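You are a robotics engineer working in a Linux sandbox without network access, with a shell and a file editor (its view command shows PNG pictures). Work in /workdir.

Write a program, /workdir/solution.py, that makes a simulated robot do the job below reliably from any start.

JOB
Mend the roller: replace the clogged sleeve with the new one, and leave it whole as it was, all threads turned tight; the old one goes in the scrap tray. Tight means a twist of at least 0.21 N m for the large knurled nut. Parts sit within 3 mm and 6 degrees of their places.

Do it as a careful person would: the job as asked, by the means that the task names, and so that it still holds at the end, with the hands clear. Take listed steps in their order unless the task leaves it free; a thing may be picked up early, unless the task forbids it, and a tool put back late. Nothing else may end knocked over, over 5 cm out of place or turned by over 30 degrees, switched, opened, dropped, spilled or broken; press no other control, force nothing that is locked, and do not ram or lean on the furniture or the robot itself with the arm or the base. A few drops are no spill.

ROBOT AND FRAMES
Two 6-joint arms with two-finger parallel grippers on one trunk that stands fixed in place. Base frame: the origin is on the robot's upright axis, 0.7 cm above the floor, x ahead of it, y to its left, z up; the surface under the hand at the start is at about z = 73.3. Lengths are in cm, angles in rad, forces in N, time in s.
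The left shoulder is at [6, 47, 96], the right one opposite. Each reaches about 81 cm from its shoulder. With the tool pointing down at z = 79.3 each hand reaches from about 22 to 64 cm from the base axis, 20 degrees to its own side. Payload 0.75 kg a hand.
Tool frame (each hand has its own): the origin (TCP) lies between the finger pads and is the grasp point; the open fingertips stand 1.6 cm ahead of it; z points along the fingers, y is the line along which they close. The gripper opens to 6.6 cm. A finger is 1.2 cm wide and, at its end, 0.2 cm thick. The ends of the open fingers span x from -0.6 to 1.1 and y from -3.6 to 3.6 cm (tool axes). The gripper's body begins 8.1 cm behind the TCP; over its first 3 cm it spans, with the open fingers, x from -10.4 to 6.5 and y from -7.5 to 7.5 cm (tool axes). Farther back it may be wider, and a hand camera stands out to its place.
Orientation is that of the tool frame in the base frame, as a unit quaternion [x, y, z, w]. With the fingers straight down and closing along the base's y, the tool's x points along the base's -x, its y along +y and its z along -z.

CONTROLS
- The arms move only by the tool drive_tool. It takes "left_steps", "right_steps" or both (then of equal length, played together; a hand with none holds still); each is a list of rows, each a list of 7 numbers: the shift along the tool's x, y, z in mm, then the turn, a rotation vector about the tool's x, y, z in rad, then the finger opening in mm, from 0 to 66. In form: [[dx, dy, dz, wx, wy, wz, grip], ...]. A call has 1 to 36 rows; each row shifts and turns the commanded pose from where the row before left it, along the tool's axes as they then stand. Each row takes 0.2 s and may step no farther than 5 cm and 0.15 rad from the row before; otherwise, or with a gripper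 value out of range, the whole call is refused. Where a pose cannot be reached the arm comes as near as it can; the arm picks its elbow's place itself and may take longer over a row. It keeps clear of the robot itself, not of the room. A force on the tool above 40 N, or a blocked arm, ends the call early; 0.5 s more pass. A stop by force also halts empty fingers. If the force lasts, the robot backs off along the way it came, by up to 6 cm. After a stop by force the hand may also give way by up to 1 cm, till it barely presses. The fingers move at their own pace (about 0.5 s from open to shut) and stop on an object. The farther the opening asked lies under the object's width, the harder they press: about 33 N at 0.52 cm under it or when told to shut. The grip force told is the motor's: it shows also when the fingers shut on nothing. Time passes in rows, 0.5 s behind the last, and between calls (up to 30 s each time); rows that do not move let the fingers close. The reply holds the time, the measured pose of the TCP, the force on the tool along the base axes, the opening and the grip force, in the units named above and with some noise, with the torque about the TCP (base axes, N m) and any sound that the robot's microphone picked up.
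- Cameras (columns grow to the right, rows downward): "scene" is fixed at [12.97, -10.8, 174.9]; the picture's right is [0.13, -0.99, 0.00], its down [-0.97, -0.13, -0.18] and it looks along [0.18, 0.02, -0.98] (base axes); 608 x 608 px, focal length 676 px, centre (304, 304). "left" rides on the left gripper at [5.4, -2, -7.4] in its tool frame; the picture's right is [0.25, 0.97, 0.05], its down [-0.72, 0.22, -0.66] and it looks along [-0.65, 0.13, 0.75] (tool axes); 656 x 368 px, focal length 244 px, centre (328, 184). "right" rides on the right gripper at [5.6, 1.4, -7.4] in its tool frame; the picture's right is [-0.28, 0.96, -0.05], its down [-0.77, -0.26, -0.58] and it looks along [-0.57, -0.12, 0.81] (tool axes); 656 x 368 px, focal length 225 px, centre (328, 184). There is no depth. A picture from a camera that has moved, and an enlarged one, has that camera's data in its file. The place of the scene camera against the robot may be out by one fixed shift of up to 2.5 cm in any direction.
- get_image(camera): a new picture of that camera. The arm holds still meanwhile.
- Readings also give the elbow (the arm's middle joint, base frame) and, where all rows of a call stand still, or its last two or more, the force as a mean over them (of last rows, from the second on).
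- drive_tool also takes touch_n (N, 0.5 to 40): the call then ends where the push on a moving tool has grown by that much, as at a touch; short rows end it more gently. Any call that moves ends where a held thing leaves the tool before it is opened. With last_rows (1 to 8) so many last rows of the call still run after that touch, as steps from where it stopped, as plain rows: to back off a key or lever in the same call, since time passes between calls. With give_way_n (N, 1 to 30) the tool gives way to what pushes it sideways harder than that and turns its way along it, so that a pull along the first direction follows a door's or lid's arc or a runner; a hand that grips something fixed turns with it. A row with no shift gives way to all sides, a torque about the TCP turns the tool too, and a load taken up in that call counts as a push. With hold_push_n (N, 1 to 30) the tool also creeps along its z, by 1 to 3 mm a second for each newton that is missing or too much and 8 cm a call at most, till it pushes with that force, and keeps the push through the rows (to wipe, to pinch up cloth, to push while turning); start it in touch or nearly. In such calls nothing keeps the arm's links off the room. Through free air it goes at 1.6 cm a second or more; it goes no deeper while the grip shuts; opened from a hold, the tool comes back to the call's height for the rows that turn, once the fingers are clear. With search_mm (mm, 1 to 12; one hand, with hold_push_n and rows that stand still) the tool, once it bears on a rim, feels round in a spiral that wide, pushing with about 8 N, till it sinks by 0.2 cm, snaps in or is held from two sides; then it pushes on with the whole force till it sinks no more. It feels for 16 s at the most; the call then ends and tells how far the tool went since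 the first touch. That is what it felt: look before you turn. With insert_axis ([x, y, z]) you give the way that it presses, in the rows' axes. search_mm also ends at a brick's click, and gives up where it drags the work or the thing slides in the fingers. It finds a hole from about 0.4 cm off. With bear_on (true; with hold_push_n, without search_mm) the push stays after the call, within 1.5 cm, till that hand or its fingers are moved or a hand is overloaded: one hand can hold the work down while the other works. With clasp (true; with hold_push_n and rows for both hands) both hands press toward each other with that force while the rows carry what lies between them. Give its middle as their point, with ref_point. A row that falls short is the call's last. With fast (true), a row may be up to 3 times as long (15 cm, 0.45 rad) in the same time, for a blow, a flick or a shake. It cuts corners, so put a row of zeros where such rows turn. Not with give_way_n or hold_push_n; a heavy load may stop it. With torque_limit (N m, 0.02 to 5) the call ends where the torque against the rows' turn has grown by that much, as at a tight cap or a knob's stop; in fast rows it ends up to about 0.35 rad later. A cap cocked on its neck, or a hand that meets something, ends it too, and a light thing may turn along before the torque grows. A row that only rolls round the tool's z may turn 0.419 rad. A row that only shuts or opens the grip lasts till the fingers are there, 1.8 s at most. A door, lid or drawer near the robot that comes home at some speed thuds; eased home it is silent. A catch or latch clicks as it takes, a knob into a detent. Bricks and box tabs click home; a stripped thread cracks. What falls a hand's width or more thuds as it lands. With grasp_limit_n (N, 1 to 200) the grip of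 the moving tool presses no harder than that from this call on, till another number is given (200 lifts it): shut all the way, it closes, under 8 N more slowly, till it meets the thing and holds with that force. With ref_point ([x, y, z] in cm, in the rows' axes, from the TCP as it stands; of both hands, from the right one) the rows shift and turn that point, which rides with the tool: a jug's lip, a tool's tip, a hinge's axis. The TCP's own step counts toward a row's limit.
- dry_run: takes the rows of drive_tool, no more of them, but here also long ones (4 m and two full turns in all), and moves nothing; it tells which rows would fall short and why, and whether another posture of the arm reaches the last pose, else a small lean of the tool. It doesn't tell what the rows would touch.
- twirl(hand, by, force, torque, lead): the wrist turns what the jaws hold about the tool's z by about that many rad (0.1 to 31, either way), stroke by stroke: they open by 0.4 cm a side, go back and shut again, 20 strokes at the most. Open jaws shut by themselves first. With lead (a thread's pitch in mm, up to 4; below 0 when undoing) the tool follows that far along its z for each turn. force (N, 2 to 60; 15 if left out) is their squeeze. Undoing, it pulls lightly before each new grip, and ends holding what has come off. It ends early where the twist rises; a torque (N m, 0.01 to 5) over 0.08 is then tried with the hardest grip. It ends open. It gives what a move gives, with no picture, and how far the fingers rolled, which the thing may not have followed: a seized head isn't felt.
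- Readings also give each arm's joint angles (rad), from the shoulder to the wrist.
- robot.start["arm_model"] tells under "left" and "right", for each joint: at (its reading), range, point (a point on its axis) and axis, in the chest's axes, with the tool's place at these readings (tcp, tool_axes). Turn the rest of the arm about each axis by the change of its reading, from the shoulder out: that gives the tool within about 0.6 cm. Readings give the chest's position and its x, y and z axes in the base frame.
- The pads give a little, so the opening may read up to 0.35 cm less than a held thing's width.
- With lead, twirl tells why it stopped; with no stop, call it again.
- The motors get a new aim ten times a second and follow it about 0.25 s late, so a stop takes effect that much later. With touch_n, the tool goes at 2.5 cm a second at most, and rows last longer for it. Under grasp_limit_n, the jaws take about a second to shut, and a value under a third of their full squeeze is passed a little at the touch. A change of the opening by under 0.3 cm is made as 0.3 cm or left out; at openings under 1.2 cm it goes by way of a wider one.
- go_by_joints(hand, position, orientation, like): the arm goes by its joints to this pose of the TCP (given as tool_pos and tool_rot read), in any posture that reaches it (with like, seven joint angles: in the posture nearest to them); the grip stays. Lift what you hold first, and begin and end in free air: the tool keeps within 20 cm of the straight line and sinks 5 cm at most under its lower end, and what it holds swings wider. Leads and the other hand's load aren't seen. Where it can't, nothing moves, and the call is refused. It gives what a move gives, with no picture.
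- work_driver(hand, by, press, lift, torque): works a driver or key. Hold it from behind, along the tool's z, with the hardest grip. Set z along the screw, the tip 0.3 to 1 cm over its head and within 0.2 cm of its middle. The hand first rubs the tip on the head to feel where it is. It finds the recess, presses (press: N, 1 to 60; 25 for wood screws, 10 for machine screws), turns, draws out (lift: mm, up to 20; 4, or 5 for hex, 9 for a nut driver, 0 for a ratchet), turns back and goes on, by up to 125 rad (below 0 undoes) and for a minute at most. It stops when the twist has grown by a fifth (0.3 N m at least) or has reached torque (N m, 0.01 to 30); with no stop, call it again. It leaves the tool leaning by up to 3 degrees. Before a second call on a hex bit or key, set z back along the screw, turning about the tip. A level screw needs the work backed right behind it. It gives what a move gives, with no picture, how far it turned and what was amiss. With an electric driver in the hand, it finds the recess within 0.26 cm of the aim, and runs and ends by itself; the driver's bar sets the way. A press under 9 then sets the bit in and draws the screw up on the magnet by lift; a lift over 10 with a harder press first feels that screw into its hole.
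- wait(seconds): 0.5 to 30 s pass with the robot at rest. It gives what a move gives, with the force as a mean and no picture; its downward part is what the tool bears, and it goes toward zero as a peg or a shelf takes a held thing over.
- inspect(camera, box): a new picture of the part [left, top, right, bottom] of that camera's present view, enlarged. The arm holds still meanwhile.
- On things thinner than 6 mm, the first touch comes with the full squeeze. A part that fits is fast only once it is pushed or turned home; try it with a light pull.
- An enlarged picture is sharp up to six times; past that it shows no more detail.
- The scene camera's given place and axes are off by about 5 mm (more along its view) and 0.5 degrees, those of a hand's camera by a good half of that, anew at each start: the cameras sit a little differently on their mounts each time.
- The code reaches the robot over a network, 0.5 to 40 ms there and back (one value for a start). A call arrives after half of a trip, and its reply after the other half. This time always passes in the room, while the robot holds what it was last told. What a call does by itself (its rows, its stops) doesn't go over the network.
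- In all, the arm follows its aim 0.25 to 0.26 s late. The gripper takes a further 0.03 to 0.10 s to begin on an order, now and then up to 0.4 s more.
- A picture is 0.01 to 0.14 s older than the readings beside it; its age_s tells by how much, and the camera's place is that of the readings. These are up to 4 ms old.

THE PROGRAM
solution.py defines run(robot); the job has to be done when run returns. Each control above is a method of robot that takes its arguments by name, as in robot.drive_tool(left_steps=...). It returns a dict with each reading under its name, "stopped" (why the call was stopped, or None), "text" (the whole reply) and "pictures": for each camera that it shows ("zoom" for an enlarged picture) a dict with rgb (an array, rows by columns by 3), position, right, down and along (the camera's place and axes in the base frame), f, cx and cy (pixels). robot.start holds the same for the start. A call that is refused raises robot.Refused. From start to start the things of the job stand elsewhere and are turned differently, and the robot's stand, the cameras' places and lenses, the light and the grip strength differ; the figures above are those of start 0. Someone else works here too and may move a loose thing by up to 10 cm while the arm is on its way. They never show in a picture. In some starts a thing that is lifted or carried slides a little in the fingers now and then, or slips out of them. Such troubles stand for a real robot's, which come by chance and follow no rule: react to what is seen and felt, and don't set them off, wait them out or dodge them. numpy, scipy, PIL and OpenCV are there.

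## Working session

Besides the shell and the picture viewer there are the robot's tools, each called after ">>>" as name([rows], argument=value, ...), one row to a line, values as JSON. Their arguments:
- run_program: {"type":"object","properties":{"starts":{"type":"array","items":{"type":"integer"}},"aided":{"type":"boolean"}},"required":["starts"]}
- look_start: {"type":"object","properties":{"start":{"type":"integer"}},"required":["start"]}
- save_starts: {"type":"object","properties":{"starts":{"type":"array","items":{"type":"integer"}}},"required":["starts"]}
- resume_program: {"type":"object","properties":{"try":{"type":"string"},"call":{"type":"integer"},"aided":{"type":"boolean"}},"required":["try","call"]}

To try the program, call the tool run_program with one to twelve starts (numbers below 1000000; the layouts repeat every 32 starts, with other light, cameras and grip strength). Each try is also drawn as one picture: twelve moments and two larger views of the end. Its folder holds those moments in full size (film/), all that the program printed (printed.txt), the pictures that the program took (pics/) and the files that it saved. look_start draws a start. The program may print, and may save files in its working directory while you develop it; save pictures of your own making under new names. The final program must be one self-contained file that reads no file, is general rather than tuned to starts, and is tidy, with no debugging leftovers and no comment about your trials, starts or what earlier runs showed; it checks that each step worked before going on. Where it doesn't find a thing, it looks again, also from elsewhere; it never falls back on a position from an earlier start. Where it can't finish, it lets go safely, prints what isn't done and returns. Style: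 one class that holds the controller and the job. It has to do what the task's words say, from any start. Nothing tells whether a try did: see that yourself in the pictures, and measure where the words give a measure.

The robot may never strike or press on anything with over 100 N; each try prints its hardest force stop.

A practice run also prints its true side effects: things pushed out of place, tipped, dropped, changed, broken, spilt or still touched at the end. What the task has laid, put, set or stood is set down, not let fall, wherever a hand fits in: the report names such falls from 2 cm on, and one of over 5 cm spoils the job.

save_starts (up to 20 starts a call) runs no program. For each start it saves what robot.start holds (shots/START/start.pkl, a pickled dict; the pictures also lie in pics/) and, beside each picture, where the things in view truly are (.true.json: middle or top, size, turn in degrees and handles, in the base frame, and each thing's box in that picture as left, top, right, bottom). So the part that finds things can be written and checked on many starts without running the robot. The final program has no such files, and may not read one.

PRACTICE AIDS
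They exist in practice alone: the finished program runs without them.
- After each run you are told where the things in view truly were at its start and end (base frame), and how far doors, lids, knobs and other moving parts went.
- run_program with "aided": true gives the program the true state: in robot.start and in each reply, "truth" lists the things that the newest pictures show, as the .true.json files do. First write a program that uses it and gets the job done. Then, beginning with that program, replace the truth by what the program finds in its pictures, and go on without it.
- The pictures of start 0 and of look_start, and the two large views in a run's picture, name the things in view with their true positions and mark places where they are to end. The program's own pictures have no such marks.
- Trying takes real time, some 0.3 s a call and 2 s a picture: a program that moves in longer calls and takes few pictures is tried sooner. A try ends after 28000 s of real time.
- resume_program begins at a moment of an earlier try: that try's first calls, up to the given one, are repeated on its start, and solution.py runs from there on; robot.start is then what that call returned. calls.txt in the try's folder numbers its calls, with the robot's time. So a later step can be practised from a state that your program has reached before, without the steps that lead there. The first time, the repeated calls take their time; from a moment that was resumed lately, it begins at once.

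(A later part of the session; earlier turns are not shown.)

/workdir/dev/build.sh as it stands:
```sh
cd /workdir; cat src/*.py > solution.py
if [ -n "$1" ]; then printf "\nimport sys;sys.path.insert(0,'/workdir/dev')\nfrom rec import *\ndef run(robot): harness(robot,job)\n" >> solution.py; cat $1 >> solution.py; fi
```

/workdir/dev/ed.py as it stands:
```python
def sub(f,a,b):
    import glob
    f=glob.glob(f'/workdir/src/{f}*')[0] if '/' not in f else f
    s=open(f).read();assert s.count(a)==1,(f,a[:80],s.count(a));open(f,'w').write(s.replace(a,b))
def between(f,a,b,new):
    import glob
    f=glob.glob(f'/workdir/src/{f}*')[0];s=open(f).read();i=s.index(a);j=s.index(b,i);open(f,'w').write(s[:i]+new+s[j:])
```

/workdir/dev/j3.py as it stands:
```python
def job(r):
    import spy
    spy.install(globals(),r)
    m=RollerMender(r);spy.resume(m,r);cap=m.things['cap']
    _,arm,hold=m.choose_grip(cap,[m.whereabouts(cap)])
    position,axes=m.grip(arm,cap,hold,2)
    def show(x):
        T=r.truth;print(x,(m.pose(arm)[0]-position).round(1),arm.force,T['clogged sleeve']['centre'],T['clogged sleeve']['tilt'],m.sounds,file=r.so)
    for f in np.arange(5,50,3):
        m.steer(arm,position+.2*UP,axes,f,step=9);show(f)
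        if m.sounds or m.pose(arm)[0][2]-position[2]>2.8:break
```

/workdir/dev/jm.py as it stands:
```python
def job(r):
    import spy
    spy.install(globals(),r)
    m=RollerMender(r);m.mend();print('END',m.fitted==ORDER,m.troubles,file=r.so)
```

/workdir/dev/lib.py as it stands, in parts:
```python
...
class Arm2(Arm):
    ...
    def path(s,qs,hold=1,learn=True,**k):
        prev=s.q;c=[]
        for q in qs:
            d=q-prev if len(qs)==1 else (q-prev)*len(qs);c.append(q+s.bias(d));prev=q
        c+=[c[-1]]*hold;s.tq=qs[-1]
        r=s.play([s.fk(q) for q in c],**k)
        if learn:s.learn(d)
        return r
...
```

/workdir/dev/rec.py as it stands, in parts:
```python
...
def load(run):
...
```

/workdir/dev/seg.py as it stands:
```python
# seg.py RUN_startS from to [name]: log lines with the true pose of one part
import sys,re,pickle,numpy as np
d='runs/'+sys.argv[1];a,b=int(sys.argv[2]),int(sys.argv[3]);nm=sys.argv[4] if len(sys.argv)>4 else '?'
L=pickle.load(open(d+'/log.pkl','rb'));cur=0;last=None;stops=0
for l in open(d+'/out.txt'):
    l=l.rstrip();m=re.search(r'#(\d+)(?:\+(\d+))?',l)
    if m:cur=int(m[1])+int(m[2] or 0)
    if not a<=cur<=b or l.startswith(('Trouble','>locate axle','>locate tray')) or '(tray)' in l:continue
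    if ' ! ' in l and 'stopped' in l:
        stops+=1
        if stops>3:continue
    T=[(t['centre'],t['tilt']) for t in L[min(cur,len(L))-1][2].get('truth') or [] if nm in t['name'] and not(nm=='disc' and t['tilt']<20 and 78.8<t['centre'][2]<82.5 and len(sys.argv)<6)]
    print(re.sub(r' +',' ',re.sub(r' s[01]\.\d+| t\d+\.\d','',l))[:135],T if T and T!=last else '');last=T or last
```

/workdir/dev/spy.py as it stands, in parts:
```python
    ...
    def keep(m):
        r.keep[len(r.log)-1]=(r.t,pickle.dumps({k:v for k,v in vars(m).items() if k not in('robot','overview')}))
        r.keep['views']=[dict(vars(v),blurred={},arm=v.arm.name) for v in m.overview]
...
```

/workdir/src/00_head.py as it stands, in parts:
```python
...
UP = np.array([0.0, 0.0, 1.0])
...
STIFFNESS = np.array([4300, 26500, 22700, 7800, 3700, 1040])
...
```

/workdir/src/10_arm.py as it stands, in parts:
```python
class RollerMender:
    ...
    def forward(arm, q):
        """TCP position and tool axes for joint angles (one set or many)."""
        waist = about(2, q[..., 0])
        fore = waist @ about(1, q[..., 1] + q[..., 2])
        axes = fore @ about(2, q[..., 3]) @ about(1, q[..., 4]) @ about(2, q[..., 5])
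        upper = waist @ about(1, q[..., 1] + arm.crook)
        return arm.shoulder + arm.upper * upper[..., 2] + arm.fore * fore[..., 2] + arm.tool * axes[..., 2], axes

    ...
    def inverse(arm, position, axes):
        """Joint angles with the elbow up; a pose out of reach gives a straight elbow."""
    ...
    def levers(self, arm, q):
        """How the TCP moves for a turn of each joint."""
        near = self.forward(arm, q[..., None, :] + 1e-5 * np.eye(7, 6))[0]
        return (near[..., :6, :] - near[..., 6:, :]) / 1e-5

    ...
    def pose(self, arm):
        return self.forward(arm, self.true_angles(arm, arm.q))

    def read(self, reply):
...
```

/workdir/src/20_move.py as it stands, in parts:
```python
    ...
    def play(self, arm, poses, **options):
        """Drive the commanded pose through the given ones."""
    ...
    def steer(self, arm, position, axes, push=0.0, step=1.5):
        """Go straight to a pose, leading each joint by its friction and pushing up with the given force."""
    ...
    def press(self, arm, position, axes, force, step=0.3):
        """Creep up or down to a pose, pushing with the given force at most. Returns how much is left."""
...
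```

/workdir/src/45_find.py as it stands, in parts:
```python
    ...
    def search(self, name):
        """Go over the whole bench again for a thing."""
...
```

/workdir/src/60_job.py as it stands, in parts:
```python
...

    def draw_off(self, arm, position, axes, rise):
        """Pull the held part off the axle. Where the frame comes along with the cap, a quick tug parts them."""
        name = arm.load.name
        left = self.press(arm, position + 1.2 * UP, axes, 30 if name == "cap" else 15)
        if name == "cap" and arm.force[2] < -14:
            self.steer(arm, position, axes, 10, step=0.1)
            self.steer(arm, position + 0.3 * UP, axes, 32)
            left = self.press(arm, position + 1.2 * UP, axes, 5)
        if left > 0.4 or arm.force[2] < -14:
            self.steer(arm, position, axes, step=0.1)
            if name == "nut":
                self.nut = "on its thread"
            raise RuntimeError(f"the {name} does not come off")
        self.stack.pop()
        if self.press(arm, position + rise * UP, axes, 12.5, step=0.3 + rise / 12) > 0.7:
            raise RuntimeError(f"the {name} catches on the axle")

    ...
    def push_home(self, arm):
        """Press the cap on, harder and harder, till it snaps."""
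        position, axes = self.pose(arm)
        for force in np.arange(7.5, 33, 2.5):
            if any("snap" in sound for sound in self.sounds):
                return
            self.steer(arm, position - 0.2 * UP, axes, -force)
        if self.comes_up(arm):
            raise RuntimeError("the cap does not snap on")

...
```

```bash
cd /workdir && tail -12 runs/032_start44/out.txt; sed -n 62,72p runs/031_start44/calls.txt | cut -c1-100
```

```text
    try: job(r)
         ~~~^^^
  File "solution.py", line 1451, in job
    m=RollerMender(r);spy.resume(m,r);cap=m.things['cap']
  File "solution.py", line 202, in __init__
    self.arms = [self.make_arm(name) for name in ("left", "right")]
                 ~~~~~~~~~~~~~^^^^^^
  File "solution.py", line 233, in make_arm
    place, camera = self.camera_pose(self.robot.start["pictures"][name])
                                     ~~~~~~~~~~~~~~~~~~~~~~~~~~~~^^^^^^
KeyError: 'left'
real 0 s cpu 0 rss 94
62 109.2 s drive_tool
63 110.3 s wait
64 110.3 s inspect
65 113.8 s drive_tool
66 114.9 s wait
67 114.9 s inspect
68 116.9 s drive_tool
69 117.9 s go_by_joints
70 118.9 s wait
71 118.9 s inspect
72 120.3 s drive_tool
```

```bash
cd /workdir && cat >> dev/spy.py <<'E'
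def again(C,r,run,i):
    L=pickle.load(open(f'/workdir/runs/{run}/log.pkl','rb'));r.start=L[0][2];r.log[0]=L[0];r.t=0;m=C(r)
    K=pickle.load(open(f'/workdir/runs/{run}/keep.pkl','rb'));V=K.pop('views');vars(m).update(pickle.loads(K[i][1]))
    m.overview=[types.SimpleNamespace(**dict(w,arm=m.arms[w['arm']=='right'])) for w in V];return m
E
sed -i "s/m=RollerMender(r);spy.resume(m,r)/m=spy.again(RollerMender,r,'031_start44',67)/" dev/j3.py; sh dev/build.sh dev/j3.py
```

```text
(no output)
```

>>> resume_program(try="031_start44", call=67, aided=true)

```text
start 44: the program ran to its end; ended at 140 s after 27 calls; force stops 1, the hardest at 40 N; side effects: rl cap is still touched; picture: runs/033_start44/film.png
truly, at the start (base frame, cm): blue end disc middle [45.0, -7.7, 79.1], turned -84.0 degrees; new sleeve middle [48.4, -32.2, 79.0], turned -174.0 degrees; blue end disc middle [45.0, -7.7, 88.5], turned -84.0 degrees; steel bush middle [45.0, -7.7, 90.1], turned -84.0 degrees; large knurled nut middle [45.0, -7.7, 91.7], turned -84.0 degrees; black tip cap middle [45.0, -7.7, 93.9], turned -84.0 degrees; clogged sleeve middle [45.0, -7.7, 83.8], turned -84.0 degrees; scrap top [30.6, -27.1, 74.6], turned 84.0 degrees; paint roller frame middle [44.3, -0.3, 84.0], turned -84.0 degrees; scrap tray middle [30.6, -27.1, 75.4], turned 84.0 degrees; roller job board middle [40.9, -8.3, 73.8], turned -96.0 degrees
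truly, at the end (base frame, cm): blue end disc middle [45.7, -7.9, 80.1], turned -82.0 degrees; new sleeve middle [48.4, -32.2, 79.0], turned -174.0 degrees; blue end disc middle [45.7, -7.3, 89.5], turned -82.0 degrees; steel bush middle [45.7, -7.2, 91.1], turned -82.0 degrees; large knurled nut middle [45.6, -7.2, 92.7], turned -82.0 degrees; black tip cap middle [45.6, -7.0, 94.9], turned -80.0 degrees; clogged sleeve middle [45.7, -7.6, 84.8], turned -82.0 degrees; scrap top [30.6, -27.1, 74.6], turned 84.0 degrees; paint roller frame middle [44.7, -0.2, 84.6], turned -82.0 degrees; roller job board middle [40.9, -8.3, 73.8], turned -96.0 degrees; scrap tray middle [30.6, -27.1, 75.4], turned 84.0 degrees; roller leaflet middle [76.1, -2.3, 86.6], turned -86.0 degrees
5 [-0.2 -0.1 -0.2] [ -0.2   0.5 -10.2] [44.9, -7.8, 83.8] 0 []
8 [-0.2 -0.  -0.2] [  2.3   1.9 -12.1] [44.9, -7.8, 83.8] 0 []
11 [-0.2  0.1 -0. ] [-11.3  -9.4 -20.1] [44.9, -7.7, 84.0] 1 []
14 [-0.3  0.4  0.3] [ -2.3   0.6 -14.2] [44.8, -7.6, 84.3] 2 []
17 [-0.3  0.4  0.3] [ -1.2  -0.3 -14.3] [44.8, -7.6, 84.3] 2 []
20 [-0.2  0.4  0.3] [  2.5   3.8 -13.4] [44.9, -7.6, 84.3] 2 []
23 [-0.   0.4  0.4] [  9.2   9.8 -13.4] [45.1, -7.6, 84.3] 2 []
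26 [0.  0.4 0.4] [  7.5   9.6 -18.3] [45.1, -7.6, 84.3] 2 []
29 [0.  0.6 0.6] [  8.2  11.3 -16.1] [45.1, -7.5, 84.6] 3 []
32 [0.1 0.6 0.6] [  9.4  11.9 -19.2] [45.2, -7.5, 84.6] 3 []
35 [0.2 0.7 0.7] [ 14.9  16.6 -17.1] [45.3, -7.5, 84.6] 3 []
38 [0.3 0.7 0.8] [  8.7  11.1 -24.4] [45.4, -7.5, 84.7] 3 []
41 [0.3 0.8 0.9] [ 11.2  12.6 -26. ] [45.4, -7.4, 84.8] 3 []
44 [0.3 1.  1.1] [ 11.1  14.2 -26.9] [45.4, -7.3, 85.1] 4 []
CRASH
```

```bash
cd /workdir && python3 - <<'E'
s=open('dev/j3.py').read();s=s[:s.index('    for f in')]+'''    for f in (40,50,60,70,80):
        m.steer(arm,position,axes);rest=arm.sent;q=m.inverse(arm,*rest)
        far=m.forward(arm,q+f*m.levers(arm,q)[:,2]/STIFFNESS)
        print('offset',far[0]-rest[0],file=r.so)
        m.play(arm,[far,far,far,rest,rest,rest]);show(f)
        if any('pop' in s for s in m.sounds):break
'''
open('dev/j3.py','w').write(s)
E
sh dev/build.sh dev/j3.py
```

```text
(no output)
```

>>> resume_program(try="031_start44", call=67, aided=true)

```text
start 44: the program ran to its end; ended at 131 s after 16 calls; force stops 0; side effects: rl cap is still touched; picture: runs/034_start44/film.png
truly, at the start (base frame, cm): blue end disc middle [45.0, -7.7, 79.1], turned -84.0 degrees; new sleeve middle [48.4, -32.2, 79.0], turned -174.0 degrees; blue end disc middle [45.0, -7.7, 88.5], turned -84.0 degrees; steel bush middle [45.0, -7.7, 90.1], turned -84.0 degrees; large knurled nut middle [45.0, -7.7, 91.7], turned -84.0 degrees; black tip cap middle [45.0, -7.7, 93.9], turned -84.0 degrees; clogged sleeve middle [45.0, -7.7, 83.8], turned -84.0 degrees; scrap top [30.6, -27.1, 74.6], turned 84.0 degrees; paint roller frame middle [44.3, -0.3, 84.0], turned -84.0 degrees; scrap tray middle [30.6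, -27.1, 75.4], turned 84.0 degrees; roller job board middle [40.9, -8.3, 73.8], turned -96.0 degrees
truly, at the end (base frame, cm): blue end disc middle [45.6, -8.9, 79.1], turned -83.0 degrees; new sleeve middle [48.4, -32.2, 79.0], turned -174.0 degrees; blue end disc middle [45.6, -8.9, 88.5], turned -83.0 degrees; steel bush middle [45.6, -8.8, 90.1], turned -83.0 degrees; large knurled nut middle [45.6, -8.9, 91.7], turned -83.0 degrees; black tip cap middle [45.0, -7.7, 95.1], turned -80.0 degrees; clogged sleeve middle [45.6, -8.9, 83.8], turned -83.0 degrees; scrap top [30.6, -27.1, 74.6], turned 84.0 degrees; paint roller frame middle [44.6, -1.5, 84.0], turned -83.0 degrees; roller job board middle [40.9, -8.3, 73.8], turned -96.0 degrees; scrap tray middle [30.6, -27.1, 75.4], turned 84.0 degrees; roller leaflet middle [76.1, -2.3, 86.6], turned -86.0 degrees
offset [0.94 1.01 7.1 ]
40 [ 0.6 -0.6  0.1] [-1.9 -4.1 -1.4] [45.7, -8.5, 84.1] 1 []
offset [1.06 1.16 8.85]
50 [-0.1 -0.   1.1] [1.  1.2 3.7] [45.6, -8.9, 83.8] 0 ['heard: pop']
```

```bash
cd /workdir && cat > dev/e9.py <<'E'
import sys,glob,re;sys.path.insert(0,'dev')
from ed import *
between('60','    def draw_off','            self.steer(arm, position, axes, step=0.1)','''    def heard(self, sound):
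        return any(sound in line for line in self.sounds)

    def loosen_cap(self, arm, position, axes):
        """Pull harder and harder till the cap pops; where the frame comes along, a quick tug parts them."""
        self.sounds = []
        if self.press(arm, position + 1.2 * UP, axes, 5) < 0.2:
            return True
        for force in np.arange(7.5, 31, 2.5):
            if not self.heard("pop") and self.pose(arm)[0][2] < position[2] + 0.5:
                self.steer(arm, position + 0.6 * UP, axes, force)
        for force in (50, 65):
            if not self.heard("pop"):
                self.steer(arm, position, axes, step=0.1)
                self.steer(arm, position, axes, force)
        return self.heard("pop")

    def draw_off(self, arm, position, axes, rise):
        """Pull the held part off the axle."""
        name = arm.load.name
        loose = name != "cap" or self.loosen_cap(arm, position, axes)
        if not loose or self.press(arm, position + 1.2 * UP, axes, 15) > 0.4 or arm.force[2] < -14:
''')
sub('60','''any("snap" in sound for sound in self.sounds)''','''self.heard("snap")''')
E
python3 dev/e9.py; sh dev/build.sh dev/jm.py; python3 -c "import solution"
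```

```text
(no output)
```

>>> run_program(starts=[43,44,46,52,53,54,55,56,57,58], aided=true)

```text
start 43: the program ran to its end; ended at 1314 s after 1145 calls; force stops 0; side effects: none; picture: runs/035_start43/film.png
truly, at the start (base frame, cm): new sleeve middle [45.0, -20.4, 79.9], turned 101.0 degrees; blue end disc middle [35.7, 1.0, 90.2], turned -86.0 degrees; steel bush middle [35.7, 1.0, 92.0], turned -86.0 degrees; large knurled nut middle [35.7, 1.0, 93.8], turned -119.0 degrees; black tip cap middle [35.7, 1.0, 96.2], turned -86.0 degrees; clogged sleeve middle [35.7, 1.0, 85.1], turned -86.0 degrees; scrap top [32.3, -13.9, 75.0], turned 148.0 degrees; paint roller frame middle [35.2, 9.1, 85.4], turned -86.0 degrees; scrap tray middle [32.3, -13.9, 75.9], turned 148.0 degrees; roller job board middle [32.4, -2.7, 74.2], turned -86.0 degrees
truly, at the end (base frame, cm): new sleeve middle [35.5, 1.3, 85.1], turned 126.0 degrees; blue end disc middle [35.5, 1.3, 90.2], turned -78.0 degrees; steel bush middle [35.5, 1.3, 92.0], turned -82.0 degrees; large knurled nut middle [35.5, 1.3, 93.7], turned 102.0 degrees; black tip cap middle [35.5, 1.3, 96.2], turned -129.0 degrees; clogged sleeve middle [32.0, -13.9, 80.3], turned -86.0 degrees
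put_on: the cap is not where it was #936
END True 1

start 44: the program ran to its end; ended at 1172 s after 932 calls; force stops 0; side effects: none; picture: runs/035_start44/film.png
truly, at the start (base frame, cm): blue end disc middle [45.0, -7.7, 79.1], turned -84.0 degrees; new sleeve middle [48.4, -32.2, 79.0], turned -174.0 degrees; blue end disc middle [45.0, -7.7, 88.5], turned -84.0 degrees; steel bush middle [45.0, -7.7, 90.1], turned -84.0 degrees; large knurled nut middle [45.0, -7.7, 91.7], turned -84.0 degrees; black tip cap middle [45.0, -7.7, 93.9], turned -84.0 degrees; clogged sleeve middle [45.0, -7.7, 83.8], turned -84.0 degrees; scrap top [30.6, -27.1, 74.6], turned 84.0 degrees; paint roller frame middle [44.3, -0.3, 84.0], turned -84.0 degrees; scrap tray middle [30.6, -27.1, 75.4], turned 84.0 degrees; roller job board middle [40.9, -8.3, 73.8], turned -96.0 degrees
truly, at the end (base frame, cm): blue end disc middle [46.0, -8.6, 79.1], turned -83.0 degrees; new sleeve middle [46.1, -8.5, 83.8], turned -138.0 degrees; blue end disc middle [46.0, -8.6, 88.5], turned -78.0 degrees; steel bush middle [46.0, -8.6, 90.1], turned -88.0 degrees; large knurled nut middle [46.0, -8.6, 91.7], turned -143.0 degrees; black tip cap middle [46.0, -8.6, 93.9], turned -72.0 degrees; clogged sleeve middle [30.7, -26.8, 79.4], turned -90.0 degrees; scrap top [30.6, -27.1, 74.6], turned 84.0 degrees
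END True 0

start 46: the program ran to its end; ended at 1475 s after 1236 calls; force stops 0; side effects: none; picture: runs/035_start46/film.png
truly, at the start (base frame, cm): blue end disc middle [45.0, 7.2, 79.9], turned -76.0 degrees; new sleeve middle [48.6, -8.5, 79.8], turned -104.0 degrees; blue end disc middle [45.0, 7.2, 90.3], turned -76.0 degrees; steel bush middle [45.0, 7.2, 92.2], turned -76.0 degrees; large knurled nut middle [45.0, 7.2, 93.9], turned -76.0 degrees; black tip cap middle [45.0, 7.2, 96.4], turned -76.0 degrees; clogged sleeve middle [45.0, 7.2, 85.1], turned -76.0 degrees; scrap top [28.0, -10.8, 74.9], turned 89.0 degrees; scrap tray middle [28.0, -10.8, 75.6], turned 89.0 degrees; paint roller frame middle [43.0, 15.2, 85.4], turned -76.0 degrees; roller job board middle [36.5, 7.0, 74.1], turned -95.0 degrees
truly, at the end (base frame, cm): blue end disc middle [44.9, 7.2, 79.9], turned -76.0 degrees; new sleeve middle [44.9, 7.2, 85.1], turned -119.0 degrees; blue end disc middle [44.9, 7.2, 90.3], turned -75.0 degrees; steel bush middle [45.0, 7.2, 92.1], turned -68.0 degrees; large knurled nut middle [45.0, 7.2, 93.8], turned -109.0 degrees; black tip cap middle [45.0, 7.2, 96.4], turned -74.0 degrees; clogged sleeve middle [27.7, -11.2, 80.2], turned -68.0 degrees; scrap top [27.7, -10.9, 74.9], turned 90.0 degrees
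scrap: the old sleeve cannot be brought to its place as it is held #519
END True 1

start 52: the program ran to its end; ended at 1229 s after 1012 calls; force stops 0; side effects: none; picture: runs/035_start52/film.png
truly, at the start (base frame, cm): blue end disc middle [39.3, 2.3, 80.7], turned -94.0 degrees; new sleeve middle [45.8, -18.2, 80.6], turned -179.0 degrees; blue end disc middle [39.3, 2.3, 91.1], turned -94.0 degrees; steel bush middle [39.3, 2.3, 92.9], turned -94.0 degrees; large knurled nut middle [39.3, 2.3, 94.6], turned 25.0 degrees; black tip cap middle [39.3, 2.3, 97.1], turned -94.0 degrees; clogged sleeve middle [39.3, 2.3, 85.9], turned -94.0 degrees; scrap top [32.1, -19.7, 75.7], turned 95.0 degrees; paint roller frame middle [39.9, 10.5, 86.1], turned -94.0 degrees; scrap tray middle [32.1, -19.7, 76.5], turned 95.0 degrees; roller job board middle [38.1, 0.1, 74.8], turned -87.0 degrees
truly, at the end (base frame, cm): blue end disc middle [39.2, 2.4, 80.7], turned -94.0 degrees; new sleeve middle [39.2, 2.4, 85.9], turned -163.0 degrees; blue end disc middle [39.2, 2.3, 91.1], turned -101.0 degrees; steel bush middle [39.2, 2.3, 92.9], turned -93.0 degrees; large knurled nut middle [39.1, 2.4, 94.6], turned -62.0 degrees; black tip cap middle [39.1, 2.4, 97.1], turned -94.0 degrees; clogged sleeve middle [32.2, -19.6, 81.0], turned -131.0 degrees; scrap top [32.1, -19.6, 75.7], turned 95.0 degrees
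END True 0

start 53: the program ran to its end; ended at 1140 s after 1001 calls; force stops 0; side effects: none; picture: runs/035_start53/film.png
truly, at the start (base frame, cm): new sleeve middle [41.3, -30.7, 78.7], turned -36.0 degrees; blue end disc middle [39.8, 0.7, 88.3], turned -99.0 degrees; steel bush middle [39.8, 0.7, 89.9], turned -99.0 degrees; large knurled nut middle [39.8, 0.7, 91.5], turned -99.0 degrees; black tip cap middle [39.8, 0.7, 93.8], turned -99.0 degrees; clogged sleeve middle [39.8, 0.7, 83.6], turned -99.0 degrees; scrap top [26.5, -19.3, 74.3], turned -91.0 degrees; paint roller frame middle [41.0, 8.1, 83.8], turned -99.0 degrees; scrap tray middle [26.5, -19.3, 75.0], turned -91.0 degrees; roller job board middle [34.7, -1.2, 73.5], turned -96.0 degrees; roller leaflet middle [69.1, 5.5, 86.3], turned -85.0 degrees
truly, at the end (base frame, cm): new sleeve middle [38.9, 0.7, 83.6], turned -8.0 degrees; blue end disc middle [38.9, 0.6, 88.3], turned -102.0 degrees; steel bush middle [38.9, 0.7, 89.9], turned -121.0 degrees; large knurled nut middle [38.9, 0.6, 91.5], turned -143.0 degrees; black tip cap middle [38.9, 0.6, 93.8], turned -98.0 degrees; clogged sleeve middle [26.7, -19.2, 79.1], turned -107.0 degrees; scrap top [26.6, -19.3, 74.3], turned -91.0 degrees
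END True 0

start 54: the program ran to its end; ended at 1208 s after 942 calls; force stops 0; side effects: none; picture: runs/035_start54/film.png
truly, at the start (base frame, cm): blue end disc middle [37.1, 10.1, 79.1], turned -103.0 degrees; new sleeve middle [46.4, 1.7, 79.0], turned -137.0 degrees; blue end disc middle [37.1, 10.1, 88.5], turned -103.0 degrees; steel bush middle [37.1, 10.1, 90.1], turned -103.0 degrees; large knurled nut middle [37.1, 10.1, 91.7], turned -103.0 degrees; black tip cap middle [37.1, 10.1, 93.9], turned -103.0 degrees; clogged sleeve middle [37.1, 10.1, 83.8], turned -103.0 degrees; scrap top [31.9, -14.1, 74.5], turned -31.0 degrees; scrap tray middle [31.9, -14.1, 75.3], turned -31.0 degrees; roller job board middle [34.7, 7.5, 73.7], turned -96.0 degrees; paint roller frame middle [38.8, 17.4, 84.0], turned -103.0 degrees
truly, at the end (base frame, cm): blue end disc middle [36.2, 10.1, 79.1], turned -105.0 degrees; new sleeve middle [36.3, 10.1, 83.8], turned -131.0 degrees; blue end disc middle [36.2, 10.1, 88.5], turned -106.0 degrees; steel bush middle [36.2, 10.1, 90.1], turned -109.0 degrees; large knurled nut middle [36.2, 10.1, 91.6], turned -76.0 degrees; black tip cap middle [36.2, 10.1, 93.9], turned -105.0 degrees; clogged sleeve middle [31.9, -14.3, 79.3], turned -113.0 degrees; scrap top [31.9, -14.1, 74.5], turned -31.0 degrees
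END True 0

start 55: the program ran to its end; ended at 1249 s after 1024 calls; force stops 0; side effects: none; picture: runs/035_start55/film.png
truly, at the start (base frame, cm): new sleeve middle [49.9, -16.6, 80.3], turned -19.0 degrees; blue end disc middle [42.8, 6.5, 90.4], turned -83.0 degrees; steel bush middle [42.8, 6.5, 92.1], turned -83.0 degrees; large knurled nut middle [42.8, 6.5, 94.0], turned 120.0 degrees; black tip cap middle [42.8, 6.5, 96.2], turned -83.0 degrees; clogged sleeve middle [42.8, 6.5, 85.4], turned -83.0 degrees; scrap top [32.8, -14.7, 75.5], turned 91.0 degrees; paint roller frame middle [41.9, 14.3, 85.6], turned -83.0 degrees; scrap tray middle [32.8, -14.7, 76.4], turned 91.0 degrees; roller job board middle [38.3, 5.8, 74.7], turned -86.0 degrees
truly, at the end (base frame, cm): blue end disc middle [42.5, 6.5, 80.4], turned -85.0 degrees; new sleeve middle [42.5, 6.5, 85.4], turned -96.0 degrees; blue end disc middle [42.5, 6.5, 90.4], turned -85.0 degrees; steel bush middle [42.5, 6.5, 92.1], turned -83.0 degrees; large knurled nut middle [42.4, 6.5, 93.8], turned -45.0 degrees; black tip cap middle [42.4, 6.5, 96.2], turned -83.0 degrees; clogged sleeve middle [33.1, -14.8, 80.7], turned -98.0 degrees; scrap top [32.8, -14.7, 75.5], turned 91.0 degrees
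END True 0

start 56: the program ran to its end; ended at 1461 s after 1230 calls; force stops 0; side effects: none; picture: runs/035_start56/film.png
truly, at the start (base frame, cm): blue end disc middle [42.5, 7.9, 80.5], turned -54.0 degrees; new sleeve middle [57.9, 4.2, 80.4], turned -79.0 degrees; blue end disc middle [42.5, 7.9, 91.0], turned -54.0 degrees; steel bush middle [42.5, 7.9, 92.8], turned -54.0 degrees; large knurled nut middle [42.5, 7.9, 94.5], turned -54.0 degrees; black tip cap middle [42.5, 7.9, 97.0], turned -54.0 degrees; clogged sleeve middle [42.5, 7.9, 85.7], turned -54.0 degrees; scrap top [49.0, -10.8, 75.4], turned 132.0 degrees; paint roller frame middle [37.6, 14.6, 86.0], turned -54.0 degrees; roller job board middle [40.5, 5.9, 74.6], turned -43.0 degrees; roller leaflet middle [55.4, 35.1, 87.5], turned -40.0 degrees; scrap tray middle [49.0, -10.8, 76.2], turned 132.0 degrees
truly, at the end (base frame, cm): blue end disc middle [42.5, 7.9, 80.5], turned -54.0 degrees; new sleeve middle [42.5, 7.8, 85.7], turned -63.0 degrees; blue end disc middle [42.5, 7.9, 91.0], turned -121.0 degrees; steel bush middle [42.5, 7.9, 92.8], turned 47.0 degrees; large knurled nut middle [42.5, 8.0, 94.5], turned -64.0 degrees; black tip cap middle [42.5, 8.0, 97.0], turned -57.0 degrees; clogged sleeve middle [49.2, -10.6, 80.8], turned 8.0 degrees; scrap top [49.0, -10.8, 75.4], turned 132.0 degrees; roller leaflet middle [55.4, 35.1, 87.5], turned -40.0 degrees
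put_on: the new sleeve is not where it was #541
END True 1

start 57: the program ran to its end; ended at 1105 s after 936 calls; force stops 0; side effects: none; picture: runs/035_start57/film.png
truly, at the start (base frame, cm): blue end disc middle [43.3, 6.5, 80.0], turned -90.0 degrees; new sleeve middle [55.6, 2.2, 79.9], turned -170.0 degrees; blue end disc middle [43.3, 6.5, 90.1], turned -90.0 degrees; steel bush middle [43.3, 6.5, 91.8], turned -90.0 degrees; large knurled nut middle [43.3, 6.5, 93.5], turned -90.0 degrees; black tip cap middle [43.3, 6.5, 95.9], turned -90.0 degrees; clogged sleeve middle [43.3, 6.5, 85.0], turned -90.0 degrees; scrap top [37.9, -8.2, 75.1], turned 83.0 degrees; paint roller frame middle [43.3, 14.5, 85.3], turned -90.0 degrees; scrap tray middle [37.9, -8.2, 75.9], turned 83.0 degrees; roller job board middle [41.6, 2.9, 74.3], turned -88.0 degrees
truly, at the end (base frame, cm): blue end disc middle [43.3, 6.4, 80.0], turned -90.0 degrees; new sleeve middle [43.3, 6.4, 85.0], turned -164.0 degrees; blue end disc middle [43.3, 6.4, 90.1], turned -76.0 degrees; steel bush middle [43.3, 6.4, 91.8], turned -90.0 degrees; large knurled nut middle [43.2, 6.4, 93.5], turned -48.0 degrees; black tip cap middle [43.2, 6.4, 95.9], turned -90.0 degrees; clogged sleeve middle [38.0, -8.4, 80.3], turned -98.0 degrees; scrap top [37.9, -8.3, 75.1], turned 83.0 degrees
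END True 0

start 58: the program ran to its end; ended at 1238 s after 1010 calls; force stops 0; side effects: none; picture: runs/035_start58/film.png
truly, at the start (base frame, cm): blue end disc middle [40.6, 0.9, 79.5], turned -91.0 degrees; new sleeve middle [44.0, -25.2, 79.4], turned 154.0 degrees; blue end disc middle [40.6, 0.9, 89.9], turned -91.0 degrees; steel bush middle [40.6, 0.9, 91.7], turned -91.0 degrees; large knurled nut middle [40.6, 0.9, 93.4], turned -91.0 degrees; black tip cap middle [40.6, 0.9, 95.8], turned -91.0 degrees; clogged sleeve middle [40.6, 0.9, 84.7], turned -91.0 degrees; scrap top [25.2, -22.6, 74.5], turned 91.0 degrees; paint roller frame middle [40.7, 9.1, 84.9], turned -91.0 degrees; scrap tray middle [25.2, -22.6, 75.2], turned 91.0 degrees; roller job board middle [34.9, -2.8, 73.6], turned -96.0 degrees
truly, at the end (base frame, cm): blue end disc middle [40.4, 0.9, 79.5], turned -92.0 degrees; new sleeve middle [40.4, 1.0, 84.7], turned 177.0 degrees; blue end disc middle [40.4, 0.9, 89.9], turned -92.0 degrees; steel bush middle [40.4, 0.9, 91.6], turned -91.0 degrees; large knurled nut middle [40.4, 0.8, 93.3], turned 124.0 degrees; black tip cap middle [40.4, 0.8, 95.8], turned -91.0 degrees; clogged sleeve middle [25.9, -22.5, 79.8], turned -109.0 degrees; scrap top [25.3, -22.6, 74.5], turned 91.0 degrees
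END True 0
```

```bash
cd /workdir && python3 dev/seg.py 035_start46 470 760 clogged | grep -v -E "settle|accept.*axle" | cut -c1-175; python3 dev/seg.py 035_start43 925 1100 'tip cap' | grep -v -E "settle|accept.*axle" | cut -c1-175 | head -22; python3 dev/seg.py 035_start56 530 720 'new sleeve' | grep -v -E "settle|accept.*axle" | cut -c1-175 | head -20
```

```text
 press left [ 45.4 7.61 106.51] 12.50 =-0.10 #463+11 e[-0.1 0.2 1. ] F[-3. 4. -2.] w5.65 [([45.1, 7.2, 102.8], 0)]
 accept 0.31 (old sleeve) 0.15 =True #476+0 d[ 0.9 -0.5 0.7] 
 check_hold left = #474+2 d[-1.5 0.3 0.3] tilt[ 0. -0.8 0.1] 
 choose_spot left =[ 39.3 -12.15 75.03] #476+0 
 accept 0.33 (old sleeve) 0.15 =True #484+0 d[-0.1 0.3 0. ] [([38.1, -12.4, 84.2], 1)]
 check_hold left = #482+2 d[0.1 0.1 0. ] tilt[0.1 0.2 0. ] 
 press left [ 39.25 -12.14 81.58] 7.50 =2.16 #487+7 e[ 0.1 -1.5 21.6] F[-3. 5. 10.] w5.65 [([38.3, -12.6, 79.8], 0)]
 accept 0.31 (old sleeve) 0.18 =True #500+0 d[-0.7 0.5 -2.2] [([38.4, -12.6, 79.8], 0)]
 choose_grip old sleeve (([ 39.31 -12.29 75.28] 4.00) ([ 9.75 42.02 76.15] 4.50)) =(41.37 left ([5.34 0. 6.52])) #500+0 
 accept 0.34 (old sleeve) 0.18 =True #504+0 d[ 0. 0.3 -0.1] 
 accept 0.29 (old sleeve) 0.18 =True #508+0 d[-0.1 0.2 0.4] 
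 press left [ 39.25 -12.14 83.74] 5 =-0.67 #510+3 e[-1.6 3.7 -6.7] F[ 1. -2. 4.] w6.60 
 press left [ 39.25 -12.14 83.74] 5 =0.04 #514+1 e[-0.2 0.4 0.4] F[-1. 3. 3.] w6.60 
 shut_fingers left old sleeve = #515+2 w5.60 33N 
 accept 0.32 (old sleeve) 0.15 =True #520+0 d[ 0.8 -0.6 -0.3] [([38.4, -12.8, 83.6], 0)]
 check_hold left = #518+2 d[-1. 0.4 1. ] tilt[ 0. -0.6 0.1] 
scrap RAISED the old sleeve cannot be brought to its place as it is held 
>free_hand #520 
 press left [ 39.18 -12.22 89.29] 12.50 1.00 =-0.46 #520+4 e[ 2. -2.7 4.6] F[ 7. -11. -6.] w5.60 [([38.7, -13.1, 86.0], 1)]
 choose_spot left =[ 39.3 -12.15 75.03] #524+0 
 choose_spot left =[ 39.3 -12.15 75.03] #524+0 
 press left [ 39.1 -11.88 79.95] 7.50 =3.56 #528+12 e[-0.3 -1.3 35.6] F[ 2. -2. 10.] w5.59 [([38.3, -12.6, 79.8], 0)]
 >search tray #570 
>locate old sleeve #629 
 >is_on_axle old sleeve #629 
 >recognise old sleeve [ 39.38 -12.4 75.03] #629 
 accept 0.32 (old sleeve) 0.23 =True #643+0 d[-2.2 2.2 -2.2] 
>scrap #643 
 choose_grip old sleeve (([ 39.16 -12.17 75.1 ] 4.00) ([ 28.65 -10.73 75.23] 4.50)) =(0.02 right ([3.37 0. 7.73])) #643+0 
 choose_grip old sleeve (([ 39.16 -12.17 75.1 ] 4.00) ([ 28.65 -10.73 75.23] 4.50)) =(0.02 right ([3.37 0. 7.73])) #643+0 
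 accept 0.27 (old sleeve) 0.18 =True #648+0 d[ 1.2 1.4 -0. ] 
 accept 0.26 (old sleeve) 0.18 =True #652+0 d[-0.1 0.2 0.8] 
 press right [ 39.33 -11.94 83.61] 5 =0.05 #655+2 e[-1. -0.9 0.5] F[-7. -7. 2.] w6.60 
 shut_fingers right old sleeve = #657+2 w5.61 33N 
 accept 0.39 (old sleeve) 0.15 =True #662+0 d[2.4 1.5 0.4] [([38.5, -12.6, 83.7], 0)]
 check_hold right = #660+2 d[-2.5 -0.3 0.6] tilt[-0.1 -1.5 0. ] 
 accept 0.39 (old sleeve) 0.15 =True #667+0 d[ 0.5 -0.1 -0.1] [([28.1, -10.9, 85.3], 0)]
 check_hold right = #665+2 d[-0. 0.1 -0.1] tilt[-0.1 0. 0.1] 
 press right [ 28.59 -10.76 81.78] 7.50 =2.17 #668+9 e[ 0.3 0.7 21.7] F[ 2. 1. 14.] w5.60 [([27.6, -11.2, 80.2], 0)]
 accept 0.28 (old sleeve) 0.18 =True #683+0 d[ 0.1 -0.6 -1.3] [([27.7, -11.2, 80.2], 0)]
>put_on new sleeve #698 
 choose_grip new sleeve (([49.28 -7.93 75.66] 4.00) ([45.36 7.64 80.73] 17.64)) =(0.41 left ([5.34 0. 6.52])) #698+0 
 choose_grip new sleeve (([49.28 -7.93 75.66] 4.00) ([45.36 7.64 80.73] 17.64)) =(0.41 left ([5.34 0. 6.52])) #698+0 
 accept 0.29 (new sleeve) 0.18 =True #705+0 d[ 1.8 -1.7 -2.7] 
 accept 0.29 (new sleeve) 0.18 =True #710+0 d[-0.2 -0.1 -0.2] 
 press left [49.34 -8.04 83.8 ] 5 =-0.38 #713+4 e[-2. 2.2 -3.8] F[-5. 8. 3.] w6.59 
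 shut_fingers left new sleeve = #717+2 w5.61 33N 
 accept 0.27 (new sleeve) 0.15 =True #722+0 d[ 1.3 -0.7 0.1] 
 check_hold left = #720+2 d[-1.3 0.3 0.8] tilt[ 0. -1.2 0.1] 
 accept 0.30 (new sleeve) 0.15 =True #728+0 d[-0.2 -0.1 -0.1] 
 check_hold left = #726+2 d[-0.3 0.1 0.1] tilt[ 0. -0.1 0.1] 
 accept 0.29 (new sleeve) 0.15 =True #731+0 d[-0.3 0.1 -0.3] 
 check_hold left = #729+2 d[ 0.1 0. -0. ] tilt[0. 0.1 0.1] 
 roll left 0.11 =0.39 #924+1 q-0.50 T-0.39 w2.97 [([27.4, -2.9, 75.6], 0)]
 roll left 0.05 =0.44 #925+1 q-0.46 T-0.44 w2.97 
 roll left 0.46 =0.07 #928+1 q-0.02 T-0.07 w4.77 
>put_on cap #930 
 choose_grip cap (([27.72 -2.6 73.12] 4.00) ([35.77 1.46 93.72] 2.16)) =(0.76 left ([0.55 0. 1.9 ])) #930+0 
 choose_grip cap (([27.72 -2.6 73.12] 4.00) ([35.77 1.46 93.72] 2.16)) =(0.76 left ([0.55 0. 1.9 ])) #930+0 
 accept 0.06 (cap) 0.18 =False #937+0 d[ 0.3 -5. 1.1] [([22.5, 4.3, 75.6], 0)]
put_on RAISED the cap is not where it was 
>free_hand #937 
>locate cap #971 
 >is_on_axle cap #971 
 accept 0.04 (cap) 0.17 =False #986+0 d[ 82.8 43.8 205. ] 
 >recognise cap [27.72 -2.6 72.78] #986 
 accept 0.03 (cap) 0.23 =False #1001+0 d[6.9 2. 6.7] 
 >search cap #1001 
 >recognise cap [22.65 4.5 72.78] #1060 
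 accept 0.26 (cap) 0.23 =True #1076+0 d[-51.4 69.9 -4.6] 
>put_on cap #1076 
 choose_grip cap (([22.58 4.39 72.66] 4.00) ([36.02 1.62 93.65] 2.16)) =(2.23 right ([0.75 0. 1.84])) #1076+0 
 choose_grip cap (([22.58 4.39 72.66] 4.00) ([36.02 1.62 93.65] 2.16)) =(2.23 right ([0.75 0. 1.84])) #1076+0 
 accept 0.36 (cap) 0.18 =True #1090+0 d[ 1.6 -8.2 0.1] 
 accept 0.38 (cap) 0.18 =True #1094+0 d[ 0.3 -0. 0.4] 
>put_on new sleeve #532 [([57.9, 4.2, 80.4], 0)]
 choose_grip new sleeve (([58.2 4.58 75.13] 4.00) ([42.79 8.21 80.13] 17.82)) =(0.28 left ([4.77 0. 7.06])) #532+0 
 choose_grip new sleeve (([58.2 4.58 75.13] 4.00) ([42.79 8.21 80.13] 17.82)) =(0.28 left ([4.77 0. 7.06])) #532+0 
 accept 0.07 (new sleeve) 0.18 =False #542+0 d[ 4.7 5.9 -5.6] [([54.8, 8.2, 80.4], 0)]
put_on RAISED the new sleeve is not where it was 
>free_hand #542 
>locate new sleeve #573 
 >is_on_axle new sleeve #573 
 >recognise new sleeve [58.2 4.58 74.83] #573 
 accept 0.07 (new sleeve) 0.23 =False #588+0 d[-0.5 -5.3 25.2] 
 >search new sleeve #588 
 >recognise new sleeve [54. 8.4 74.83] #646 
 accept 0.41 (new sleeve) 0.23 =True #660+0 d[-31.6 39.9 -1.9] 
>put_on new sleeve #660 
 choose_grip new sleeve (([55.04 8.57 74.94] 4.00) ([42.82 8.17 80.3 ] 17.82)) =(0.42 left ([4.77 0. 7.06])) #660+0 
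 choose_grip new sleeve (([55.04 8.57 74.94] 4.00) ([42.82 8.17 80.3 ] 17.82)) =(0.42 left ([4.77 0. 7.06])) #660+0 
 accept 0.39 (new sleeve) 0.18 =True #667+0 d[ 0.6 -0.5 -1.2] 
 accept 0.42 (new sleeve) 0.18 =True #670+0 d[-0.1 0.2 0. ] 
 press left [55.06 8.59 83.34] 5 =0.05 #674+2 e[ 0.6 -0.9 0.5] F[ 1. -2. 4.] w6.60 
 shut_fingers left new sleeve = #676+2 w5.50 33N [([54.8, 8.3, 80.4], 0)]
```

```bash
cd /workdir && export OMP_NUM_THREADS=1 OPENBLAS_NUM_THREADS=1 && cat > dev/c10.py <<'E'
import pickle,numpy as np,glob,re,sys
np.set_printoptions(precision=1,suppress=True,linewidth=220)
for d in sorted(sum((glob.glob(f'runs/{a}') for a in sys.argv[1:]),[])):
    t=open(d+'/out.txt').read();L=pickle.load(open(d+'/log.pkl','rb'));T={}
    for n,k,x in L[:60]:T.update({y['name']:y for y in x.get('truth') or []})
    g=lambda n:re.search(r'accept (\S+) \(%s.*?\[(.*?)\]'%n,t);a,s,tr=g('axle'),g('new sleeve'),g('tray');v=lambda m:np.array(m[2].split(),float)
    tab,A=pickle.load(open(d+'/cal.pkl','rb'));bz=T['paint roller frame']['foot_top_z'][0]
    print(d[5:].ljust(12),a[1],s[1],tr[1],'z %+.1f'%(tab+.9-bz),v(a)[:2]-T['clogged sleeve']['centre'][:2],v(s)[:2]-T['new sleeve']['centre'][:2],v(tr)[:2]-T['scrap tray']['centre'][:2],*[np.r_[f[0][:3]*100,f[2][1:3]*1e4] for f,_,_ in A])
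E
python3 dev/c10.py '028*' '030*' '031*' '035*'
```

```text
028_start0   0.22 0.28 0.37 z +0.0 [ 0.8 -0.4] [ 0.8 -0.3] [ 0.8 -0.2] [ 0.5  1.3 -1.  -2.5  2.1] [-0.8  1.  -0.6 -1.3  1.3]
028_start1   0.23 0.25 0.30 z -0.2 [ 0.1 -0.3] [ 0.1 -0.2] [-0.1 -0.4] [ 0.   0.1  0.2  0.7 -0.9] [ 2.2  0.7 -0.7  1.6 -0.4]
028_start10  0.21 0.26 0.32 z -0.2 [ 0.2 -0.2] [ 0.1 -0.3] [-0.1 -0.2] [-1.1 -0.2  1.   1.9 -3.5] [ 0.9  1.3 -1.5  1.7 -1.3]
028_start11  0.23 0.27 0.37 z +0.2 [0.3 0.4] [0.7 0.5] [0.5 0.3] [ 2.7  0.4 -1.3 -2.1  4.3] [ 4.3  0.1 -0.9  1.5 -1.3]
028_start2   0.21 0.26 0.37 z +0.1 [0.3 0.2] [0.5 0.3] [0.6 0.3] [ 0.1  0.4 -0.8 -0.6  0.9] [ 1.4  0.8 -0.6 -1.6  2.7]
028_start4   0.24 0.29 0.41 z -0.1 [-0.1  0.3] [0.1 0.3] [ 0.1 -0. ] [ 2.1  0.1  0.1 -0.9  0.9] [ 4.9  0.9 -1.1  1.8 -0.7]
028_start5   0.22 0.27 0.33 z -0.0 [ 0.1 -0.3] [-0.2 -0.4] [-0.2 -0.2] [-2.6  0.1 -0.1  1.8 -3.3] [-3.8 -1.   1.3  0.7 -1.2]
028_start6   0.26 0.32 0.37 z -0.1 [-0.5  0. ] [-0.5 -0.1] [-0.5  0. ] [-1.8  1.  -1.6  0.4  2.1] [-1.7 -1.1  1.1  1.1 -1.6]
028_start7   0.21 0.27 0.38 z +0.4 [-0.1  0.7] [0.2 0.8] [0.  0.6] [ 4.   0.1 -0.3 -1.6  5.5] [ 2.1  0.2  1.7  1.2 -4.8]
028_start8   0.26 0.32 0.41 z -0.2 [0.1 0. ] [ 0.2 -0.2] [ 0.  -0.2] [-2.2  0.5 -0.6  1.3 -0.4] [ 1.7  0.8 -1.2  0.6  0.8]
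030_start12  0.25 0.30 0.36 z -0.0 [-0.3 -0.4] [-0.5 -0.5] [-0.6 -0.4] [-0.8 -0.8 -0.6  1.5  0.2] [-0.4 -0.8  1.   1.8 -2. ]
030_start13  0.22 0.30 0.24 z +1.5 [0.  0.1] [0.1 0.2] [0.3 0.2] [ 2.1 -0.5  0.7 -3.1  0.7] [ 0.2  0.6 -1.1 -4.   3.5]
030_start14  0.25 0.29 0.40 z +0.3 [0.4 0.5] [0.7 0.6] [0.7 0.3] [ 2.6  0.2 -0.5 -2.6  2.6] [ 1.4 -0.1 -0.2 -1.8  1.7]
030_start16  0.26 0.35 0.43 z +0.0 [ 0.2 -0.3] [ 0.2 -0.3] [ 0.1 -0.2] [ 0.1  0.6 -0.1 -2.1  2.4] [-0.9 -0.1 -0.3 -1.3  2.5]
030_start17  0.25 0.28 0.30 z -0.0 [-0.  -0.2] [ 0.  -0.2] [-0.1 -0.3] [ 0.5  0.4 -0.8  0.6 -1.6] [-0.   0.4 -0.8  0.1  0.6]
030_start18  0.19 0.29 0.37 z -0.0 [0.1 0.8] [0.2 0.8] [0.2 0.6] [ 1.   0.2  1.5 -4.   4.5] [-3.   0.7 -0.4 -3.7  3.6]
030_start19  0.26 0.31 0.38 z -0.3 [0.1 0.5] [0.4 0.4] [0.3 0.2] [ 0.8  0.4  1.   0.6 -2.2] [ 1.4  0.2 -0.6  1.7 -1.2]
030_start20  0.27 0.33 0.40 z +0.3 [0.2 0.4] [0.5 0.5] [0.6 0.3] [ 4.  -0.2 -0.7 -3.5  5.2] [ 0.6  0.5 -1.2 -2.5  2.9]
031_start43  0.28 0.05 0.29 z +0.5 [0.3 0.4] [11.3 31.2] [1.1 0.9] [ 3.7  0.3 -0.3 -2.2  2.3] [  1.8   2.3  -1.1   2.  -10.2]
031_start44  0.25 0.31 0.38 z +0.0 [-0.4 -0.6] [-0.6 -0.6] [-0.6 -0.4] [-1.  -0.5 -0.4  1.5 -1.4] [-0.4 -0.3  0.4  0.7  0.7]
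031_start45  0.24 0.32 0.36 z +0.2 [-0.   0.2] [0.1 0.2] [0.1 0.1] [ 2.  -0.2 -0.3 -3.1  4.2] [ 0.2 -0.3 -0.2 -1.   0.6]
031_start46  0.23 0.28 0.36 z +0.5 [0.5 0.4] [0.8 0.4] [0.8 0.2] [ 2.4 -0.2  0.  -0.8 -0.7] [ 1.2 -0.1 -0.9 -2.9  5. ]
031_start47  0.19 0.22 0.33 z +1.5 [ 0.5 -0.1] [0.3 0.1] [0.6 0.1] [-0.4  0.3  0.5 -2.9 -0.3] [ 0.6  0.3  1.4 -1.2 -2.5]
031_start48  0.22 0.29 0.38 z +0.0 [ 0.1 -0.1] [ 0.1 -0.1] [ 0.  -0.1] [ 0.1  0.2  0.9 -2.6  2.1] [-0.8 -0.1  0.1 -0.2 -0.2]
031_start49  0.25 0.27 0.31 z +0.0 [-0.1 -0.2] [-0.  -0.2] [-0.2 -0.2] [ 0.5  0.  -0.2  1.2 -2.7] [ 0.2  0.7 -1.  -1.   1.5]
031_start50  0.20 0.29 0.36 z +0.1 [0.1 0.6] [0.2 0.6] [0.2 0.5] [ 0.8 -0.1  0.6 -1.5  3.5] [-3.4  0.6 -1.2 -4.3  6.6]
031_start51  0.27 0.32 0.41 z -0.2 [0.  0.7] [0.4 0.6] [0.2 0.4] [ 0.7  1.  -0.6 -1.8  3.4] [ 1.5  1.  -1.1  0.5 -0.6]
031_start52  0.25 0.33 0.38 z +0.3 [0.2 0.4] [0.5 0.5] [0.6 0.3] [ 4.  -0.5 -0.2 -2.1  2.9] [ 0.5  0.3 -0.8 -2.   2.1]
035_start43  0.14 0.18 0.34 z -0.4 [0.5 0.2] [0.7 0.4] [0.4 0.4] [ 2.6  1.9  0.4  2.8 -3.2] [ 3.3  1.9  0.7  4.1 -6. ]
035_start44  0.25 0.31 0.37 z -0.0 [-0.3 -0.6] [-0.6 -0.7] [-0.7 -0.4] [-1.  -0.9 -0.2  2.1 -1.3] [-0.4  0.2 -0.1 -0.5  2.3]
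035_start46  0.21 0.28 0.23 z +1.3 [0.4 0.4] [0.7 0.6] [-18.2  52.8] [ 2.4 -0.3  1.2 -2.  -2.6] [ 1.3 -0.6 -0.9 -2.1  4.8]
035_start52  0.25 0.32 0.38 z +0.3 [0.2 0.5] [0.5 0.6] [0.6 0.4] [ 4.1 -0.6 -0.4 -2.2  3.8] [ 0.5  0.2 -1.2 -1.8  2.4]
035_start53  0.22 0.28 0.34 z -0.1 [-0.1  0.3] [-0.   0.2] [-0.   0.1] [-0.7  2.2 -2.3 -3.2  6.2] [ 0.  -0.3  0.2  2.3 -3.4]
035_start54  0.26 0.29 0.36 z +0.0 [ 0.2 -0.2] [ 0.2 -0.4] [-0.1 -0.3] [-1.7  1.2 -1.3 -2.4  4.5] [-0.3 -0.4 -0.4  2.2 -1.7]
035_start55  0.24 0.31 0.39 z +0.1 [ 0.9 -0.6] [ 0.6 -0.9] [ 0.5 -0.5] [-2.6 -0.3 -2.5 -0.   3. ] [-2.3  0.8 -2.9 -2.4  5.1]
035_start56  0.25 0.29 0.38 z -0.1 [0.3 0.2] [0.3 0.4] [0.5 0.2] [ 1.6  0.9 -0.9 -1.6  2.7] [ 1.2  0.6 -0.6  0.8 -0.9]
035_start57  0.25 0.28 0.36 z +0.1 [-0. -0.] [-0.  -0.1] [-0.1 -0.1] [ 0.1  0.2 -0.2 -2.5  3.6] [-0.6  0.2 -0.2 -1.5  1.9]
035_start58  0.24 0.29 0.28 z +0.2 [-0.4  0.2] [-0.2  0.1] [0.5 0.1] [ 2.1  0.7 -0.2 -4.5  4.9] [-0.6 -0.3 -0.5 -1.3  2.6]
```

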